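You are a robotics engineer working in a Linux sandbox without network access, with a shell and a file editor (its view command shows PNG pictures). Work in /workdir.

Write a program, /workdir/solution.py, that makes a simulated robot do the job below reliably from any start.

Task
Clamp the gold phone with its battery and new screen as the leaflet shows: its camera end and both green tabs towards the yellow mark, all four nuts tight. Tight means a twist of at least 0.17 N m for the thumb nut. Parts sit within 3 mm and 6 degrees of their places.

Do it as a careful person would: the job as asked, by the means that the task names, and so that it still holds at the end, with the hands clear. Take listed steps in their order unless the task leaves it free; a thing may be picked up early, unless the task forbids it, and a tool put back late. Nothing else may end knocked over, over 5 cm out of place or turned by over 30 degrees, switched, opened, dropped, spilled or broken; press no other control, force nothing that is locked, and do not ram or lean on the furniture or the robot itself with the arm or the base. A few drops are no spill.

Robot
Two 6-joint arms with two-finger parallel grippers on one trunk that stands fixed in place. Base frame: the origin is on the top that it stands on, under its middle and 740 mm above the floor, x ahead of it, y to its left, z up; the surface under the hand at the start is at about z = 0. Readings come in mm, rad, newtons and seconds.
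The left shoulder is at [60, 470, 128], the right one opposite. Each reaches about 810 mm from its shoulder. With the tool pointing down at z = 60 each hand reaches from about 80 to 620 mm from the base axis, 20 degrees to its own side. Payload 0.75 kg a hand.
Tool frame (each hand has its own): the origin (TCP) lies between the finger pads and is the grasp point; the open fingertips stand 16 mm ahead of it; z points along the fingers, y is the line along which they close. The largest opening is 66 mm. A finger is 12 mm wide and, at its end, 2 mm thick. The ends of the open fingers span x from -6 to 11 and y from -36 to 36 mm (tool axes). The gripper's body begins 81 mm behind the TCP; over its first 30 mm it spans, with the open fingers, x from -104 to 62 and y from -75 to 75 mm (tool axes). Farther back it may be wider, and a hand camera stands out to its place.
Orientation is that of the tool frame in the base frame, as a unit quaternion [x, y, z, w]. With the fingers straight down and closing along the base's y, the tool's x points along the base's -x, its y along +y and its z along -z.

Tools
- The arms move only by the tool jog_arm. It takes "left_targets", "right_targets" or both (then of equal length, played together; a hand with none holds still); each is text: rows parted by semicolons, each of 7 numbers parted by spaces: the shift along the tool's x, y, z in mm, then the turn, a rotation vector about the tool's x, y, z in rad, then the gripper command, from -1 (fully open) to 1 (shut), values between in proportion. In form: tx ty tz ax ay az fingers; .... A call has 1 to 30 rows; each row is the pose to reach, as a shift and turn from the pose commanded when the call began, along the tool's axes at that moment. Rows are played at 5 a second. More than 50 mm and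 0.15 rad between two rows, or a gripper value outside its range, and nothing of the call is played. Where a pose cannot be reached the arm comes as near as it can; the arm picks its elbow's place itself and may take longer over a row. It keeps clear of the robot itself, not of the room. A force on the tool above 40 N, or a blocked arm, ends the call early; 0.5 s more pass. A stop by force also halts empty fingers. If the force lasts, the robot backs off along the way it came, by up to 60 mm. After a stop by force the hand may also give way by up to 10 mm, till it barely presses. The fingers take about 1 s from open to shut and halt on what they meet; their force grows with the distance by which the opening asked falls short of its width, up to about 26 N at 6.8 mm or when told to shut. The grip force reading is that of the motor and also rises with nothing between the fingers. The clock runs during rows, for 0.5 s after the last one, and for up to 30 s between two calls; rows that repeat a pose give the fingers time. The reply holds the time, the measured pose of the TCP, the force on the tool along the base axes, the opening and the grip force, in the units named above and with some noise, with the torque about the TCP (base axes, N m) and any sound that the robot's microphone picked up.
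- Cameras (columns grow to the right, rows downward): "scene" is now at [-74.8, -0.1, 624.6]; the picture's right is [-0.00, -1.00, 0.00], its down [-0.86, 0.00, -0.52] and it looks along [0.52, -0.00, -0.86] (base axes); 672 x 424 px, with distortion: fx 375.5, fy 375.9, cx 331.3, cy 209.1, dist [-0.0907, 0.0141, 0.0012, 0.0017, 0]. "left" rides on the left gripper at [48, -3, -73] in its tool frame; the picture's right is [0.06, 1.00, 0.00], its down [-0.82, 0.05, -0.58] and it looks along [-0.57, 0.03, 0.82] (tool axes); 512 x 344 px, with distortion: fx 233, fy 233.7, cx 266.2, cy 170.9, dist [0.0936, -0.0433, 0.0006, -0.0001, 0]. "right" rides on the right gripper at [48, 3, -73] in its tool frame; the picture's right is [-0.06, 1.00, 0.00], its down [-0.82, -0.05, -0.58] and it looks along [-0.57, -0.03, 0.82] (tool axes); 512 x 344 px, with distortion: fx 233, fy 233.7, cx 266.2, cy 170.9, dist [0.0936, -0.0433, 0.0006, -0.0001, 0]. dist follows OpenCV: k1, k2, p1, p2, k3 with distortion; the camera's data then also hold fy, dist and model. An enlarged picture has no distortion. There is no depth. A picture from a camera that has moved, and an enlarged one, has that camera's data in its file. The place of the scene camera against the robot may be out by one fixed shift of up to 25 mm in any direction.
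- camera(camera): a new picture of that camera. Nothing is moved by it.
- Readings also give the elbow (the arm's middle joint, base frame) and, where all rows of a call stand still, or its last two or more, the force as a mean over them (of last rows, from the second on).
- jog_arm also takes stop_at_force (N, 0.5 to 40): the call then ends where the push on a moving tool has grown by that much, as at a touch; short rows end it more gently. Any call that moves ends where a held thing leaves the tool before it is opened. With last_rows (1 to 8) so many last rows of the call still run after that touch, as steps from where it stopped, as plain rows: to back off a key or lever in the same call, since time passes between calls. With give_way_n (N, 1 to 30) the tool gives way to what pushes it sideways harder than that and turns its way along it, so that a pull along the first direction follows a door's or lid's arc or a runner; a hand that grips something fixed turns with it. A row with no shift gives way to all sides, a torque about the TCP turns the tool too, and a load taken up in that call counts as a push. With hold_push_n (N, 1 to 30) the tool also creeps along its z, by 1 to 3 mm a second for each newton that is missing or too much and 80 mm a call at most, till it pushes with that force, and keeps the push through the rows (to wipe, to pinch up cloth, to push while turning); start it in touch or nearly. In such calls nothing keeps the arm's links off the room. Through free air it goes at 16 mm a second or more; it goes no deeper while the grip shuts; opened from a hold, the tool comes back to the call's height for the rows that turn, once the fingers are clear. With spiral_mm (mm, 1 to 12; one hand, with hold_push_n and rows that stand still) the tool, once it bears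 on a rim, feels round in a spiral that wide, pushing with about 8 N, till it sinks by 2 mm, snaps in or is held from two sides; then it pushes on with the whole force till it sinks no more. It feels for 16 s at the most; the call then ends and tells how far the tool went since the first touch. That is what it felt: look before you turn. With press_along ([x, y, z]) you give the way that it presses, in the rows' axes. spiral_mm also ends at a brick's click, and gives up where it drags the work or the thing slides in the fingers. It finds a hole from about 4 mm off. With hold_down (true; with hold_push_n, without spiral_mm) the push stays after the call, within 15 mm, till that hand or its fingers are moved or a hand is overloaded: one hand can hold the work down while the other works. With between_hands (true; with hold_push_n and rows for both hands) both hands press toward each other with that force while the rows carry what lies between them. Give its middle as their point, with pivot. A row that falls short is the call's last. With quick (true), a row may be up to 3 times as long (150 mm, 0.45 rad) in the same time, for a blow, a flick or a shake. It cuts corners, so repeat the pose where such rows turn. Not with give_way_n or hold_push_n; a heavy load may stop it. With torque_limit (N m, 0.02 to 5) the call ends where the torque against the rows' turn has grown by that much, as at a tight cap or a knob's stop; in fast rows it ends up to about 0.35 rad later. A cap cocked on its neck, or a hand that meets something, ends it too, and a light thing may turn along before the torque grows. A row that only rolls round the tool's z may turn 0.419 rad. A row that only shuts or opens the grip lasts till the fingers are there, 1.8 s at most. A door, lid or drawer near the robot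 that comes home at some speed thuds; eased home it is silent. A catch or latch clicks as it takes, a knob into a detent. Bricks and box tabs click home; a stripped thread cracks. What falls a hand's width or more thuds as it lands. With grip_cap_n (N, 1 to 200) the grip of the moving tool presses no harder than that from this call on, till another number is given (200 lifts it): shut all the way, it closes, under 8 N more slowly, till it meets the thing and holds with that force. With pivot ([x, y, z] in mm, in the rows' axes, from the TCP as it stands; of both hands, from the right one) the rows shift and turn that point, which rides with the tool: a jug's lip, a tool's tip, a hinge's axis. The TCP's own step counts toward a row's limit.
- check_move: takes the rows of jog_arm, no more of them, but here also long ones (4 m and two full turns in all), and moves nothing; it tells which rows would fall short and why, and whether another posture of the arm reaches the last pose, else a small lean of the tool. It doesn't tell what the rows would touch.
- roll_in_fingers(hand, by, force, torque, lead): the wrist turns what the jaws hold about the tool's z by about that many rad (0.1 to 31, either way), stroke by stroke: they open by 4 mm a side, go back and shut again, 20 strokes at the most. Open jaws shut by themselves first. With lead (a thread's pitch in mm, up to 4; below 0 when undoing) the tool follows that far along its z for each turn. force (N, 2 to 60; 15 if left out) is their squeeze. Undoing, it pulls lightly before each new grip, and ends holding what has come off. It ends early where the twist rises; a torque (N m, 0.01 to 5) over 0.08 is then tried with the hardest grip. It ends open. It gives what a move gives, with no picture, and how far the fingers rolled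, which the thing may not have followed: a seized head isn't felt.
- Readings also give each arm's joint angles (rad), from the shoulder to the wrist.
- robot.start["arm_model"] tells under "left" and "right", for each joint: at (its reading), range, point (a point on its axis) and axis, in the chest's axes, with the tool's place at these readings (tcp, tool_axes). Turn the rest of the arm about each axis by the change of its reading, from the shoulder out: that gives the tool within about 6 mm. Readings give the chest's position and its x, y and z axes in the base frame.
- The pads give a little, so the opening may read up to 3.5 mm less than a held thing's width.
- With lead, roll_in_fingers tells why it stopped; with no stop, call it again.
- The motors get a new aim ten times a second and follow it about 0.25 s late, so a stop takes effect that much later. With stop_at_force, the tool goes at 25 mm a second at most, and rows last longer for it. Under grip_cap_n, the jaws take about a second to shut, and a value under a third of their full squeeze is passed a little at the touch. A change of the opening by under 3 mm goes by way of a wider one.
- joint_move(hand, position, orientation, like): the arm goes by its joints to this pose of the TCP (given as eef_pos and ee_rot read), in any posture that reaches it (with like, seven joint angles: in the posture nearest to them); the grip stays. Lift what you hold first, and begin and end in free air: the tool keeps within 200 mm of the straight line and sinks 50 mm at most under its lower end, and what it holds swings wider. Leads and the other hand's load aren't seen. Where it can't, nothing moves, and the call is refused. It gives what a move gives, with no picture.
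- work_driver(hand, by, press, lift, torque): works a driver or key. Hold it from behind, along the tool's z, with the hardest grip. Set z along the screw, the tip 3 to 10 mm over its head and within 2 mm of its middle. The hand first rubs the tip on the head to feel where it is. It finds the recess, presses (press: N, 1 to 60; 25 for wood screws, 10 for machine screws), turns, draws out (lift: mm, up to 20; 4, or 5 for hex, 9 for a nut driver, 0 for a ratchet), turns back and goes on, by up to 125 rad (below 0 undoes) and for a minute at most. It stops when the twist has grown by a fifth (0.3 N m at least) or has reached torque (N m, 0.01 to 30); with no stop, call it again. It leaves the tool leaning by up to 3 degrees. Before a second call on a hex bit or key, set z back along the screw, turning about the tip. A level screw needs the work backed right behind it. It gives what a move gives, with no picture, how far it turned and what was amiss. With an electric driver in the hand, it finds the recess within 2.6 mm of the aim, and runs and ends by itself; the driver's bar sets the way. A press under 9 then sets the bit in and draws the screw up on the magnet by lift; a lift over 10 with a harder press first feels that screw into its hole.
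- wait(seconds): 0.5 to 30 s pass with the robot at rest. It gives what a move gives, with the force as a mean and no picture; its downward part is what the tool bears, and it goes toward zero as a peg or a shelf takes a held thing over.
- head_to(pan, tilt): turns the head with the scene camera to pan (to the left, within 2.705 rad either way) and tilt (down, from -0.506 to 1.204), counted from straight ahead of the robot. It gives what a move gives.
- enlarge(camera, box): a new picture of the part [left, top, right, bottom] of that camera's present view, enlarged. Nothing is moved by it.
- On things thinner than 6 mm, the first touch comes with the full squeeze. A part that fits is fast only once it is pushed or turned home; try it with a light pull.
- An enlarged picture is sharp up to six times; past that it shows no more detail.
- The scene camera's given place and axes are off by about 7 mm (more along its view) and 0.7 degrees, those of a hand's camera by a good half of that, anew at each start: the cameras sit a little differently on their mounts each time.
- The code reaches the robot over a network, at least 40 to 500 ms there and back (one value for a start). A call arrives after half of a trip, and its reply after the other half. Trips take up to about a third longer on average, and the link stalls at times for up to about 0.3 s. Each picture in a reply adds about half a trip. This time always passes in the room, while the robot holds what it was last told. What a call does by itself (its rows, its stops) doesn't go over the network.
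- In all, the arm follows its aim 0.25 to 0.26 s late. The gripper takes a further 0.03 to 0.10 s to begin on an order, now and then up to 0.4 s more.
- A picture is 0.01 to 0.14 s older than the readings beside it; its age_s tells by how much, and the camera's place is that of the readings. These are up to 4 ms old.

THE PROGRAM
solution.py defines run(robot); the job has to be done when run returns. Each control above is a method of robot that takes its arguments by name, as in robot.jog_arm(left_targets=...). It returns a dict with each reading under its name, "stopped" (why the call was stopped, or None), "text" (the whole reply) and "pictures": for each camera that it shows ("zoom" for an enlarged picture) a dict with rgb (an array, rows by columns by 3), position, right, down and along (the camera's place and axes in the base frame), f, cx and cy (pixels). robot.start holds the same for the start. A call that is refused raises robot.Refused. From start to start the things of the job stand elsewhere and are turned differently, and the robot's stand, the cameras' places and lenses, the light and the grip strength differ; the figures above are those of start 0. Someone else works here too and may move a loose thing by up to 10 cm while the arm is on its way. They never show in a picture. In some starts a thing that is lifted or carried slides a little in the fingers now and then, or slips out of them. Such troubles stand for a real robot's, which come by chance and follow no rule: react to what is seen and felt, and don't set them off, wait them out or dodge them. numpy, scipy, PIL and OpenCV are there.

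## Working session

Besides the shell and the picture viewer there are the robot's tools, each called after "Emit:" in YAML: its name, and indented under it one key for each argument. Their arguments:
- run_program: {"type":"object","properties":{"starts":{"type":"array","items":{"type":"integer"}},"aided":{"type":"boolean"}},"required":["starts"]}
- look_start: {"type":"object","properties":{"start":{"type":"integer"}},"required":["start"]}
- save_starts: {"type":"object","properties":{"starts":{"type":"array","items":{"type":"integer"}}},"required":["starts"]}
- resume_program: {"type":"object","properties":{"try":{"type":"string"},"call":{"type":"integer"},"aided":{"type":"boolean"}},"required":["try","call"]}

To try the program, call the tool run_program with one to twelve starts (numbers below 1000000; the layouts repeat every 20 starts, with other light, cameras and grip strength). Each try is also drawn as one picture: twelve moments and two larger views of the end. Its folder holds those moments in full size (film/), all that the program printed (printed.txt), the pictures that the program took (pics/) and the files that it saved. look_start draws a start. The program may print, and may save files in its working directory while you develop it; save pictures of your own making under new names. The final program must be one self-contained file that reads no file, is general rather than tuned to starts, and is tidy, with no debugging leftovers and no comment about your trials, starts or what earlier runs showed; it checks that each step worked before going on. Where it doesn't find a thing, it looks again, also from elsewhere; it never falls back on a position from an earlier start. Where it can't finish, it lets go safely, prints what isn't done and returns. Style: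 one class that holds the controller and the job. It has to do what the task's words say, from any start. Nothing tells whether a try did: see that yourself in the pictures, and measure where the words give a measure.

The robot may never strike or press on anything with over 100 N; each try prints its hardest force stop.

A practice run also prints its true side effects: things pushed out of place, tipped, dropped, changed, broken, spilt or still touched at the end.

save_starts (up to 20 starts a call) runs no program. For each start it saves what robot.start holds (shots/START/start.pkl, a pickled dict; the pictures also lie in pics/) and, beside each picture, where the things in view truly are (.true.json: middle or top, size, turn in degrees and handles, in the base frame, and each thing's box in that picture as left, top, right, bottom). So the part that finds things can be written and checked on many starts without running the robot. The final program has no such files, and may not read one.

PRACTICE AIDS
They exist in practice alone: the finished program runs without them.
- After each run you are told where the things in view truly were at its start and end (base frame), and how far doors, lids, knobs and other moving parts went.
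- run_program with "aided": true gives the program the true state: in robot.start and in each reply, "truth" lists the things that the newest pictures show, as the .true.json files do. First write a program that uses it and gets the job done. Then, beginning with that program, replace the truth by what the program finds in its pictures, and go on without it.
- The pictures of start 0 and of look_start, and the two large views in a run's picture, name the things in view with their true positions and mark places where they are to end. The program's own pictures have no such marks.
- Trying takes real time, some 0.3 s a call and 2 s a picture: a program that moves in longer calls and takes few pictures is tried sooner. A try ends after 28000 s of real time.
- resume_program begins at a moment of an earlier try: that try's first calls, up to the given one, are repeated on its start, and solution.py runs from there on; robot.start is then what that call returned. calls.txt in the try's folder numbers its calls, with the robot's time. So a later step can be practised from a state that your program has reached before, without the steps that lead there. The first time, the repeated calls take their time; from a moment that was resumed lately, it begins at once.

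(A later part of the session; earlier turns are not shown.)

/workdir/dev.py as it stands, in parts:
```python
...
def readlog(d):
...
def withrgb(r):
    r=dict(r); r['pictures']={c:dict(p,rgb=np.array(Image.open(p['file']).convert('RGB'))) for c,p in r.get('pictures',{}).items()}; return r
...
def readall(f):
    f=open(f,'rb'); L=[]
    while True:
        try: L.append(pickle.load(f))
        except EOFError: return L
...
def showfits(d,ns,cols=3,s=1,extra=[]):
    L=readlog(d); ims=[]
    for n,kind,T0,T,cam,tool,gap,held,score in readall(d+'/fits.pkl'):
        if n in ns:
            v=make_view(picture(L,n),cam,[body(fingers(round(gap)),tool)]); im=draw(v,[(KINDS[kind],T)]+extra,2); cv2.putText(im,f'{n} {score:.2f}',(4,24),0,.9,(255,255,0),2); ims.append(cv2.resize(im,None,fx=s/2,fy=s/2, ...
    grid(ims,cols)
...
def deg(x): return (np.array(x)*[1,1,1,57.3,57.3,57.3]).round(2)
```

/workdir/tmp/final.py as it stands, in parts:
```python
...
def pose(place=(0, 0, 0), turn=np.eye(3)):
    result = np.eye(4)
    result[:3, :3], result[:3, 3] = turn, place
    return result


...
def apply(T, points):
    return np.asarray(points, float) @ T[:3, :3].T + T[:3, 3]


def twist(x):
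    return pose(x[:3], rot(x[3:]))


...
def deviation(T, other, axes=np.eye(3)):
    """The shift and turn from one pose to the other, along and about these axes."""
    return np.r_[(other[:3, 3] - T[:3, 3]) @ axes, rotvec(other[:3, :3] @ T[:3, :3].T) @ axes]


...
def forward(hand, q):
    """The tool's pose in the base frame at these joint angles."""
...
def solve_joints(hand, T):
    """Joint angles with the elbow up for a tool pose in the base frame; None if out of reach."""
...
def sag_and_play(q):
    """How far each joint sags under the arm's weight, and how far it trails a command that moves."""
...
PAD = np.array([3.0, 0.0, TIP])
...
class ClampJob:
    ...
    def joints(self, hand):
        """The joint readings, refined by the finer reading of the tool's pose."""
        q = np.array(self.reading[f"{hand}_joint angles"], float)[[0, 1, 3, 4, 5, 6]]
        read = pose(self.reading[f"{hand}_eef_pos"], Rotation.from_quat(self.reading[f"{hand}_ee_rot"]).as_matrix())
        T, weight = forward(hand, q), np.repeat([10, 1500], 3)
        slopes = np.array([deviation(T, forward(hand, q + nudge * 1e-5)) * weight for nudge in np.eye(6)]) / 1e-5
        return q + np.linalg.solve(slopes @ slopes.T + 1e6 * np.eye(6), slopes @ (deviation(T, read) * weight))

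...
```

View /workdir/start0/pics/000_scene.png

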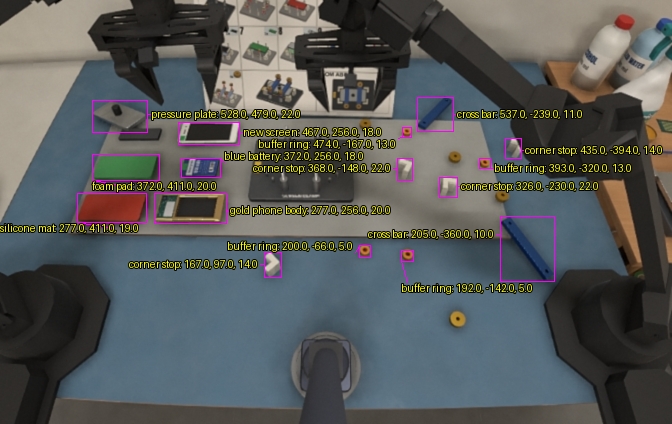

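```bash
cd /workdir && ./sum.sh 19 0 164 255; ls runs | tail -12; nproc
```

```text
164 sight corner stop score 0.86 n 114 [0.1 0.1 1.2 -0.7 0.1 0.]
164 PLAN 4 silicone mat left cost 0.09 at [280. 409. 15.] tilt 0 lean 0 0 seat
166 sight silicone mat score 0.94 n 86 [-3.2 0.5 0. -0.4 0.4 0.]
169 settle True 2 miss [1.02 -0.5 0.79] trim [0.92 -0.57 0.78]
170 fingers 0 gap 57.6 force 7.4
173 sight silicone mat score 0.95 n 80 [-0.7 0. -0.3 0. 0.5 0.1]
174 clamp [0.4 -0.1 -0.1 -0. 0.2 0.1]
177 settle True 3 miss [-0.3 -0.57 0.01] trim [0.49 -1.75 2.]
178 sink True 23.0 miss [0.94 -1.43 2.31] F [-0.4, 1.6, -1.2]
179 sight silicone mat score 0.89 n 75 [0.2 0. -0.3 -0.2 -0.2 -0.1]
180 sink False 16.33 miss [1.37 -2.3 6.22] F [3.3, -3.8, 5.8]
185 settle True 4 miss [-0.08 0.41 -1.57] trim [0.62 -1.18 0.64]
186 sink True 23.0 miss [-0.16 0.15 -0.42] F [-0.5, 2.2, -1.8]
187 sight silicone mat score 0.79 n 69 [-0.6 0.4 -2.6 -0.4 -1. -0.2]
192 settle False 4 miss [-0.36 -0.86 0.94] trim [0.83 -1.21 1.42]
193 sink True 23.0 miss [1.08 -1.2 1.46] F [-0.4, -0.5, -0.8]
194 sight silicone mat score 0.85 n 74 [-0. 0. -0.1 -0.1 -0.5 0.]
195 sink False 16.33 miss [0.43 -1.73 4.23] F [-0.8, 1.3, 2.2]
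200 settle False 4 miss [-0.2 1. -1.79] trim [0.52 -1.78 2.64]
201 sink True 23.0 miss [-0.23 -0.74 1.17] F [-2.5, 3.2, -2.1]
202 sight silicone mat score 0.87 n 76 [-2.3 0.5 -1.5 -0.2 1.2 -0.2]
207 settle False 4 miss [-0.83 0.3 -0.82] trim [1.08 -1.5 0.15]
208 sink True 23.0 miss [2.17 -1.98 -1.1] F [2.9, -4.1, -0.5]
209 sight silicone mat score 0.74 n 57 [0.6 0.3 0.8 -0.1 9.1 -0.5]
213 settle True 3 miss [0.22 -0.67 -1.05] trim [1.57 -0.36 0.14]
214 sink True 23.0 miss [0.86 -0.86 -1.15] F [0.2, -0.4, -1.6]
215 sight silicone mat score 0.82 n 62 [-0. 0.5 0.7 -0.2 6.8 -0.5]
218 settle True 2 miss [0.36 0.03 -0.35] trim [0.62 -0.18 0.99]
219 sink True 23.0 miss [0.32 -0.64 2.05] F [-0.4, -0.6, -0.7]
220 sight silicone mat score 0.78 n 62 [2.1 0.3 -0.2 -0.4 5. -0.3]
224 settle True 3 miss [0.04 -0.47 -0.6] trim [1.03 -1.02 0.67]
225 sink False 23.0 miss [0.07 -3.31 3.59] F [2.2, -4.1, 1.4]
226 sight silicone mat score 0.73 n 65 [0.1 -0.2 -0. 0.1 -1.8 0.3]
231 settle True 4 miss [0.05 -0.28 -0.14] trim [1.35 -0.64 0.96]
232 sink False 23.0 miss [-0.24 -1.47 3.36] F [-2.7, 1.9, -0.9]
233 sight silicone mat score 0.75 n 65 [-0.2 0.5 0.3 -0.4 5.2 -0.4]
236 settle True 2 miss [0.57 -0.13 0.79] trim [0.47 -0.22 0.49]
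237 sink False 23.0 miss [1.81 -1.61 5.83] F [-0.6, -0.5, 5.3]
238 sight silicone mat score 0.69 n 62 [-0. 0.1 0.3 -0.1 1.7 -0.]
243 settle True 4 miss [0.52 -0.43 1.41] trim [-2.2 -0.37 -1.54]
244 sink False 23.0 miss [1.47 -1.19 7.07] F [0.0, 0.9, 3.2]
245 sight silicone mat score 0.67 n 64 [0.2 -0.2 -1.2 0.1 2.3 0.2]
250 settle False 4 miss [-1.34 0.7 -0.3] trim [1.77 -0.61 -2.13]
251 sink False 23.0 miss [-0.81 0.21 7.21] F [-8.6, 10.3, 9.8]
252 sight silicone mat score 0.69 n 62 [0.1 -0.1 -0.1 0. -0.6 0.]
253 SETBACK in insert the silicone mat does not go in
255 sight silicone mat score 0.73 n 67 [-0.2 0. 0.3 -0. -0. 0.1]

016_start2
017_start2
018_start0
018_start5
018_start7
019_start0
019_start12
019_start14
019_start2
019_start3
019_start5
019_start7
2
```

```bash
cd /workdir && ./sum.sh 19 2 178 300 | cut -c1-110 | head -70; for s in 0 2 3 12 14; do ./sum.sh 19 $s | grep -E "mat|phone|battery" | cut -c1-220; echo; done
```

```text
178 sight silicone mat score 0.85 n 64 [0.3 -0.2 0.4 -0.5 -0.2 0.1]
178 PLAN 5 gold phone left cost 0.03 at [227. 204. 18.] tilt 2 lean 2 0 seat
180 sight gold phone score 0.84 n 167 [1.2 0.4 -0.9 0.1 -2.5 0.1]
184 settle True 3 miss [0.14 -0.79 0.58] trim [1.36 -1.49 1.07]
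185 fingers 0 gap 57.2 force 18.6
188 sight gold phone score 0.86 n 161 [0.3 0. 0. 0.1 0. -0.]
189 clamp [0.6 -0.5 -0.3 -0. -0.2 0.1]
193 settle True 4 miss [0.54 -0.55 -1.55] trim [0.19 -1.43 1.05]
194 sink True 18.0 miss [-0.18 -0.36 1.27] F [-4.3, 6.4, -1.6]
195 sight gold phone score 0.83 n 156 [-0. -0. 0.1 0. -0.6 0.]
196 sink True 11.67 miss [0.63 -0.63 -1.17] F [-0.1, -0.5, -2.1]
197 sink False 5.33 miss [0.79 -0.77 4.14] F [1.0, -2.1, 1.8]
202 settle True 4 miss [-0.56 -0.16 0.66] trim [0.34 -1. 1.51]
203 sink True 18.0 miss [0.7 -1.29 -1.44] F [2.4, -4.6, -0.3]
204 sight gold phone score 0.81 n 153 [-0.7 0.1 -0.7 -0.3 -7.1 -0.]
209 settle False 4 miss [-0.01 -1.15 4.7] trim [0.16 0.14 0.09]
210 sink True 18.0 miss [-0.51 0.04 2.78] F [-4.2, 9.7, -1.1]
211 sight gold phone score 0.81 n 152 [0.1 -0. 0. -0. 0.3 -0.]
216 settle False 4 miss [-0.55 -1.31 2.95] trim [1.76 -0.46 0.96]
217 sink True 18.0 miss [0.49 -0.96 0.91] F [1.8, -6.6, 1.6]
218 sight gold phone score 0.8 n 151 [0.1 -0. -0. 0.1 1. 0.]
219 sink False 11.67 miss [0.43 -1.36 3.05] F [-2.6, 3.0, -0.9]
224 settle False 4 miss [0.11 -1.08 1.67] trim [1.6 0.14 1.34]
225 sink True 18.0 miss [0.66 0.71 -0.99] F [2.6, -3.8, -0.7]
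226 sight gold phone score 0.83 n 157 [-0.4 0.1 -0.4 -0.4 -4.4 -0.1]
231 settle False 4 miss [-0.32 -0.03 4.81] trim [0.54 -0.55 -0.42]
232 sink True 18.0 miss [0.57 0.59 -4.59] F [-1.4, 1.0, -2.4]
233 sight gold phone score 0.82 n 155 [-0.4 -0. -0.4 0.1 -4.3 -0.1]
234 sink True 11.67 miss [0.72 0.2 1.73] F [-3.2, 6.0, -0.6]
235 sink False 5.33 miss [1.05 -0.17 7.62] F [-5.3, 9.8, 2.5]
237 settle True 1 miss [0.27 -0.03 0.64] trim [0.54 -0.55 -0.42]
238 sink False 18.0 miss [0.54 -0.84 4.64] F [-4.6, 9.0, -0.3]
239 sight gold phone score 0.84 n 158 [0. -0. -0. -0.1 0.1 -0.]
244 settle False 4 miss [1.15 0.97 5.31] trim [0.66 -1.45 0.22]
245 sink False 18.0 miss [1.26 -2.44 5.77] F [-3.7, 6.5, 0.3]
246 sight gold phone score 0.84 n 159 [0.2 0. -0.2 -0.3 1.3 -0.1]
251 settle False 4 miss [-0.03 0.14 2.55] trim [0.06 0.55 -2.05]
252 sink True 18.0 miss [-0.31 -0.55 0.72] F [-3.2, 6.2, -1.6]
253 sight gold phone score 0.78 n 146 [0.2 0. 0.1 -0.1 2.6 -0.]
254 sink True 11.67 miss [-0.54 0.12 1.78] F [-5.1, 9.8, -1.2]
255 sink False 5.33 miss [-0.69 -0.07 8.02] F [-4.4, 7.5, 4.6]
260 settle False 4 miss [-0.45 1.75 2.04] trim [-0.83 -1.09 1.67]
261 sink True 18.0 miss [0.13 0.27 2.25] F [-4.1, 6.3, -1.5]
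262 sight gold phone score 0.85 n 160 [0. -0. -0.2 0.2 0.7 -0.]
267 settle False 4 miss [1.49 -1.98 7.38] trim [-1.21 -0.1 -1.03]
268 sink True 18.0 miss [0.2 0.46 2.21] F [1.4, -1.9, 2.6]
269 sight gold phone score 0.81 n 153 [0.1 0. -0. 0.2 0.6 0.1]
270 sink False 11.67 miss [0.71 0.13 8.15] F [-0.7, 3.2, 5.2]
275 settle True 4 miss [0.14 -0.46 -0.52] trim [-0.21 0.01 0.58]
276 sink False 18.0 miss [-0.19 0.72 5.15] F [-6.0, 10.7, -1.7]
277 sight gold phone score 0.83 n 155 [0. -0. -0.1 0.2 0.2 0.]
278 SETBACK in insert the gold phone does not go in
280 sight gold phone score 0.86 n 161 [0.1 0. 0. 0.1 0.1 -0.]
283 fingers 68 gap 66.1 force 0.1
287 SURVEY 20
287 PLAN 5 gold phone left cost 1.02 at [228. 206. 17.] tilt 0 lean 0 0 seat
289 sight gold phone score 0.81 n 161 [0.1 -0.2 0.4 0.1 -0.2 -0.]
292 settle True 2 miss [-0.49 0.41 -0.82] trim [0.35 -1.64 0.42]
293 fingers 0 gap 57.2 force 18.1
296 sight gold phone score 0.88 n 167 [-0.3 -0. 0.4 0.3 -0.2 -0.1]
297 clamp [0.6 -0.5 -0.1 0. -0.2 0.1]

164 378s 4 ml 0.09 [280 409 15] t0 L0 0  s.94 s.95 v s.89 X v s.79 v s.85 X v s.87 v s.74 v s.82 v s.78 X s.73 X s.75 X s.69 X s.67 X s.69 <253 insert the silicone mat does not go in> s.73 SURVEY 20
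281 608s 5 phone l 0.03 [280 255 16] t0 L0 0  s.73 s.6 v s.59 v v v s.89
302 649s 6 battery l 0.05 [375 254 15] t0 L0 0  s.88 s.88 v s.95 s.0 <322 seat the battery does not sit as it should> SURVEY 20 <333 plan no battery is found within reach> SURVEY 20 END 344 729s

178 372s 5 phone l 0.03 [227 204 18] t2 L2 0  s.84 s.86 v s.83 v X v s.81 v s.81 v s.8 X v s.83 v s.82 v X X s.84 X s.84 v s.78 v X v s.85 v s.81 X X s.83 <278 insert the gold phone does not go in> s.86 SURVEY 20
287 609s 5 phone l 1.02 [228 206 17] t0 L0 0  s.81 s.88 v s.82 v X v s.81 v s.81 v v X s.63
323 675s 6 battery l 0.04 [323 205 17] t0 L0 0  s.98 s.83 v s.93 s.0 <342 seat the battery does not sit as it should> SURVEY 20 END 353 727s

162 373s 4 ml 0.08 [227 361 16] t0 L0 0  s.96 <171 seat stopped in row 10 (left hand): the held thing left the> SURVEY 20 <180 plan no silicone mat is found within reach> SURVEY 20 <182 plan no silicone mat is found with

232 499s 5 phone l 0.03 [282 255 17] t0 L0 0  s.89 s.87 v s.82 v v v s.66
254 543s 6 battery l 0.05 [377 254 17] t0 L0 0  s.81 s.91 v s.85 s.0 <272 seat the battery does not sit as it should> SURVEY 20 <283 plan no battery is found within reach> SURVEY 20 <294 plan no battery is found within r

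194 386s 5 phone l 0.14 [276 204 18] t2 L2 0  s.71 s.64 v s.58 v X v s.58 v v v s.64
226 453s 6 battery l 0.3 [372 203 17] t1 L1 0  s.86 <235 seat stopped in row 19 (left hand): the held thing left the> SURVEY 20 <248 plan no battery is found within reach> SURVEY 20 <254 plan no battery is found within r
```

```bash
cd /workdir && cat > tmp/cmd.py <<'E'
from dev import *
def commands(d,hand,L=None):
    L=L or readlog(d); j=ClampJob(Record(start=withrgb(L[0][2]))); C=forward(hand,j.joints(hand)); out={}
    for n,(name,k,r) in enumerate(L):
        if 'refused' in r: continue
        rows=[]
        if name=='joint_move' and k['hand']==hand: C=pose(k['position'],Rotation.from_quat(k['orientation']).as_matrix())
        if name=='jog_arm' and hand+'_targets' in k:
            rows=[C@twist(np.array(x.split(),float)[:6]) for x in k[hand+'_targets'].split(';')]; C=rows[-1]
        if 'left_eef_pos' in r:
            j.reading=r
            if r.get('stopped'): C=forward(hand,j.joints(hand))
            out[n]=Record(rows=[solve_joints(hand,x) for x in rows],q=j.joints(hand),r=r,C=C)
    return out
if __name__=='__main__':
    d=glob.glob(f'runs/{int(sys.argv[1]):03d}_start{sys.argv[2]}')[0]; h=sys.argv[3]; O=commands(d,h)
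    for n in range(int(sys.argv[4]),int(sys.argv[5])+1):
        if n in O and O[n].rows:
            o=O[n]; sag,play=sag_and_play(o.q); want=o.rows[-1]+sag
            print(n,len(o.rows),'err',((o.q-want)*1e3).round(1),'push',((o.rows[-2]-o.rows[-1])*1e3).round(0),'tip',(apply(forward(h,o.q),PAD)-apply(forward(h,want),PAD)).round(1),'F',o.r[h+'_wrist_force'])
    print(o.q,play)
E
python3 -m tmp.cmd 19 2 left 190 236
```

```text
190 7 err [-0.4  5.6 -3.9 -2.3  0.6  1.5] push [-0. 15. 10. -4. -3.  0.] tip [ 0.8 -0.1 -1.9] F [4.0, -7.5, -0.7]
191 9 err [-0.7  0.6  3.1  2.5  3.  -0.8] push [ 0. 15.  9.  4. -3. -0.] tip [-0.8  1.3 -1.3] F [-3.0, 4.8, -2.0]
192 8 err [-0.6 -0.3  3.3  1.1  3.4 -1.1] push [ 6. 15. 10. -4. -3.  0.] tip [-0.7  1.4 -0.8] F [-2.9, 5.1, -2.3]
193 8 err [-0.4  1.1  6.7 -1.  -5.7  0.5] push [-0. 15. 10. -4. -3. -0.] tip [ 0.1  0.7 -2.6] F [2.6, -4.1, -0.9]
194 6 err [-0.  -2.2  3.3  1.8  1.9  0.1] push [ 0. 15. 10.  4. -3.  0.] tip [-0.8  0.8  0.2] F [-4.3, 6.4, -1.6]
196 6 err [ 0.4  4.   0.  -2.1  0.6  0.4] push [-0. 15. 10. -4. -3. -0.] tip [-0.   0.5 -2.2] F [-0.1, -0.5, -2.1]
197 5 err [-0.7 -6.   0.4 -0.4  3.3 -0.3] push [-0. 15.  9.  4. -3.  0.] tip [0.3 0.5 3.1] F [1.0, -2.1, 1.8]
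198 5 err [  0.1   8.8  23.7  -3.7 -12.5  -0.7] push [-0.  1.  3.  0. -4.  0.] tip [ -1.2   3.8 -11.8] F [0.3, -1.5, -3.7]
199 4 err [-0.2 -5.7  7.8 -1.3 -4.6 -1.7] push [  6.  15. -10.  -4.   3.   7.] tip [0.  0.7 0.8] F [-1.7, 4.4, -1.2]
200 7 err [ 0.1  2.   5.4  1.7 -1.2  0.9] push [ 0. 15.  9.  4. -3. -0.] tip [-1.   1.  -2.7] F [1.8, -3.5, -0.1]
201 9 err [ 0.1  2.  -0.3 -2.5  3.9 -0.7] push [ 0. 15.  9. -4. -3. -0.] tip [-0.   1.  -0.9] F [-0.9, 1.0, -1.4]
202 8 err [-0.2  1.5  0.1  2.4  4.8  0.2] push [ 0. 15. 10.  4. -3. -0.] tip [-0.9  0.9 -0.9] F [-0.4, 0.8, -1.3]
203 6 err [ 0.3  7.6 -4.  -1.3  0.1  0.6] push [-0. 15. 10. -4. -3. -0.] tip [ 0.3 -0.3 -2.9] F [2.4, -4.6, -0.3]
205 4 err [-0.2 13.6 13.4 -3.5 -3.8 -0.4] push [ 0.  1.  2. -0. -3.  0.] tip [ -0.9   3.5 -11.3] F [0.1, 0.6, -3.7]
206 5 err [ 0.1 -5.8  0.5 -2.2  5.   0.2] push [  6.  15. -10.  -4.   3.   7.] tip [0.  0.9 3.2] F [-4.6, 9.2, -2.4]
207 8 err [-0.2  4.3 -3.1  1.2  3.9 -0.7] push [ 0. 15.  9.  4. -3. -0.] tip [-0.3  0.4 -1.4] F [1.1, -4.1, -0.4]
208 9 err [ 0.8  8.6 -0.7 -3.7 -0.2  1. ] push [-0. 15.  9. -4. -3. -0.] tip [ 0.1  0.6 -4.3] F [1.4, -2.0, -1.0]
209 10 err [  0.2   6.1 -18.8   0.3  14.9  -0.8] push [-0. 15.  9.  4. -3. -0.] tip [ 0.1 -0.6  2.2] F [-4.2, 8.8, -1.8]
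210 8 err [ 0.7 -2.6 -4.3 -1.3  6.7  1.5] push [  0. -15.   9.  -4.  -3.  -0.] tip [-0.2  0.1  2.8] F [-4.2, 9.7, -1.1]
212 3 err [-0.   0.5  7.3 -3.5 -2.5  1.2] push [ 0.  0.  4. -0. -4.  0.] tip [ 0.2  1.4 -2.3] F [-3.2, 6.6, -2.4]
213 5 err [  0.2  -4.6  14.8  -1.3 -10.3  -0. ] push [ -0. -15.  10.   4.  -3.  -0.] tip [-0.2  0.8 -1.8] F [3.3, -4.1, -0.4]
214 9 err [-0.3  0.3  7.3  1.3  0.2  2.7] push [ 0. 15. 10. -4. -3.  7.] tip [-0.9  1.5 -2.2] F [-3.3, 5.7, -1.8]
215 9 err [-0.2  0.5 10.1 -3.3 -1.9  2.9] push [-0.  0.  9. -4. -3.  7.] tip [-0.1  2.1 -3. ] F [-3.3, 6.8, -2.2]
216 9 err [-0.3 -0.7 -0.7  5.2  4.7 -2.9] push [-0. -0. 10.  4. -3.  7.] tip [-1.2  0.3  0.5] F [-1.3, 3.7, -1.3]
217 7 err [ 1.3  0.9 -0.9 -1.1  1.7  2.7] push [-0. 15.  9. -4. -3.  7.] tip [-0.5 -0.1 -0.2] F [1.8, -6.6, 1.6]
219 6 err [ 1.8  0.4 -7.4  2.4  7.6 -1.7] push [-6. 15. 10.  4. -3.  0.] tip [-1.2 -0.8  1.9] F [-2.6, 3.0, -0.9]
220 4 err [ 0.  15.6  8.6  4.  -3.5  0.6] push [-0.  0.  4.  0. -4.  0.] tip [ -1.8   1.6 -11. ] F [-0.5, 0.5, -3.4]
221 4 err [ 0.2  1.   6.7  0.3 -3.  -0.1] push [  0. -15.  10.   4.  -3.   0.] tip [-0.6  0.8 -2.5] F [-1.9, 3.6, -2.3]
222 9 err [-0.2 -5.1 13.1 -1.9 -6.6  0.6] push [ 0. 15. 10. -4. -3. -0.] tip [-0.1  1.4 -1. ] F [-1.6, 2.2, -2.0]
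223 8 err [-0.6  5.1  2.1  3.2  1.2 -0.6] push [-0. 15.  9.  4. -3.  0.] tip [-0.8  0.9 -3.4] F [1.4, -3.8, 0.0]
224 9 err [ 0.5  3.8 -4.9  2.6  4.8 -0.3] push [-0. 15.  9. -4. -3. -0.] tip [-0.8 -0.2 -0.6] F [1.1, -2.3, -0.4]
225 7 err [-0.1 -0.9  8.7 -2.8 -5.1  0.7] push [-0. -0. 10. -4. -3. -0.] tip [ 0.2  1.1 -2. ] F [2.6, -3.8, -0.7]
227 4 err [ 1.1 14.   7.7 -0.7  1.  -0.2] push [-0.  0.  3.  0. -3. -0.] tip [-1.7  2.4 -9.6] F [-0.2, -0.7, -3.8]
228 10 err [ 2.  -2.  -5.2 -2.7  7.8  0.2] push [ 6. 16. -9. -4.  3.  0.] tip [-0.7  0.1  2.8] F [-5.4, 10.6, -2.4]
229 13 err [ 0.4  0.1  3.7  1.7  1.2 -0.6] push [ -6. -16.  10.   4.  -3.   0.] tip [-1.   0.7 -1. ] F [-1.7, 3.6, -2.8]
230 14 err [  1.   -5.3  21.9  -4.1 -17.5   0.8] push [ -0. -16.  10.  -4.  -3.   0.] tip [ 0.2  0.6 -3.4] F [5.3, -12.1, 0.4]
231 14 err [-0.9 -7.6  4.6  2.3  1.8 -1. ] push [  0. -16.   9.   4.  -3.   0.] tip [-0.4  0.7  2.9] F [-4.7, 9.3, -1.9]
232 13 err [-0.1  4.   7.2 -2.9 -4.2  2.4] push [-0. 16. 10. -4. -3.  7.] tip [ 0.1  1.2 -4.1] F [-1.4, 1.0, -2.4]
234 10 err [-1.2 -6.   4.3  0.2  0.6  0.5] push [ -0. -16.  10.   4.  -3.  -0.] tip [0.3 0.8 2.1] F [-3.2, 6.0, -0.6]
235 12 err [ -0.1 -11.1  -6.1  -0.2  11.6   1.1] push [ 0. 16.  9. -0. -3. -0.] tip [0.  0.1 8. ] F [-5.3, 9.8, 2.5]
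236 4 err [ -0.2 -10.9   2.6   4.4  -3.   -0.1] push [ 0. -1.  7.  0. -6.  1.] tip [-0.3 -1.2  5. ] F [-6.1, 11.5, -2.4]
[ 1.11  0.93  0.62 -0.13  1.75 -0.46] [0.01 0.02 0.01 0.   0.   0.01]
```

```bash
cd /workdir && cat > tmp/slide.py <<'E'
from dev import *
for d in sorted(glob.glob(f'runs/{sys.argv[1]}_start*')):
    out=[]
    for n,kind,T0,T,cam,tool,gap,held,score in readall(d+'/fits.pkl'):
        x=deviation(T0,T,tool[:3,:3])
        if held and (x[2]>1 or abs(x[0])>1.8) : out.append(f'{n}:{kind[-4:]}{deg(x)[[0,2,4]].round(1)}'.replace('  ',' '))
    print(d[5:],*out[:14])
E
python3 -m tmp.slide 019; python3 -m tmp.slide 018; python3 - <<'E'
from dev import *
for d,ns in (('runs/019_start3',(168,169,170,171)),('runs/019_start14',(232,233,234,235))):
    L=readlog(d)
    for n in ns:
        name,k,r=L[n]; print(n,name,len(k.get('left_targets','').split(';')),r.get('time_s'),r.get('left_eef_pos'),r.get('left_finger_gap'),r.get('stopped'))
print([ (t['name'],t['centre']) for t in L[0][2]['truth']])
E
./sum.sh 19 14 | grep -E "ml" | cut -c1-330
```

```text
019_start0 202: mat[-2.3 -1.5 1.2] 220: mat[ 2.1 -0.2 5. ]
019_start12
019_start14 108:stop[0.3 2. 2.2] 144:stop[-2.3 0.7 -0.5]
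019_start2
019_start3 70:stop[0.4 1.5 1.2]
019_start5
019_start7 77: bar[-3.5 0.3 -0.6]
018_start0 240: pad[2. 0. 0.8]
018_start5
018_start7 70: bar[-0.8 2. -1.9] 303:ring[ 2.9 1.1 11.6]
168 jog_arm 2 387.1 [228.3, 359.1, 35.8] 57.5 None
169 jog_arm 5 388.9 [228.8, 358.2, 60.9] 57.5 None
170 jog_arm 21 391.7 [271.2, 230.8, 164.6] 42.0 stopped in row 10 (left hand): the held thing left the tool; the commanded pose is now the measured one
171 joint_move 1 392.7 [270.4, 232.8, 164.2] 22.1 None
232 jog_arm 2 465.6 [374.3, 204.7, 35.0] 43.2 None
233 jog_arm 5 467.3 [375.9, 203.5, 61.8] 43.2 None
234 jog_arm 23 471.6 [370.3, -12.6, 66.2] 29.1 stopped in row 19 (left hand): the held thing left the tool; the commanded pose is now the measured one
235 joint_move 1 472.5 [369.8, -12.0, 66.7] 13.1 None
[('corner stop', [128.0, -93.0, 14.0]), ('corner stop', [501.0, -248.0, 22.0]), ('corner stop', [430.0, -441.0, 14.0]), ('corner stop', [444.0, -156.0, 22.0]), ('silicone mat', [277.0, 361.0, 19.0]), ('blue battery', [372.0, 206.0, 18.0]), ('gold phone body', [277.0, 206.0, 20.0]), ('new screen', [467.0, 206.0, 18.0]), ('foam pad', [372.0, 361.0, 20.0]), ('pressure plate', [489.0, 420.0, 27.0]), ('cross bar', [442.0, -320.0, 13.0]), ('cross bar', [319.0, -387.0, 13.0]), ('buffer ring', [567.0, -286.0, 5.0]), ('buffer ring', [219.0, -274.0, 9.0]), ('buffer ring', [606.0, -259.0, 5.0]), ('buffer ring', [378.0, -462.0, 5.0])]
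155 309s 4 ml 0.21 [278 359 17] t0 L0 0  s.98 <162 pick stopped in row 5 (left hand): the held thing left the > SURVEY 20
170 338s 4 ml 1.21 [276 359 19] t0 L0 0  s.97
172 344s 4 ml 1.21 [264 357 16] t0 L0 0  s.98 s.88 v s.87 v v X s.89
```

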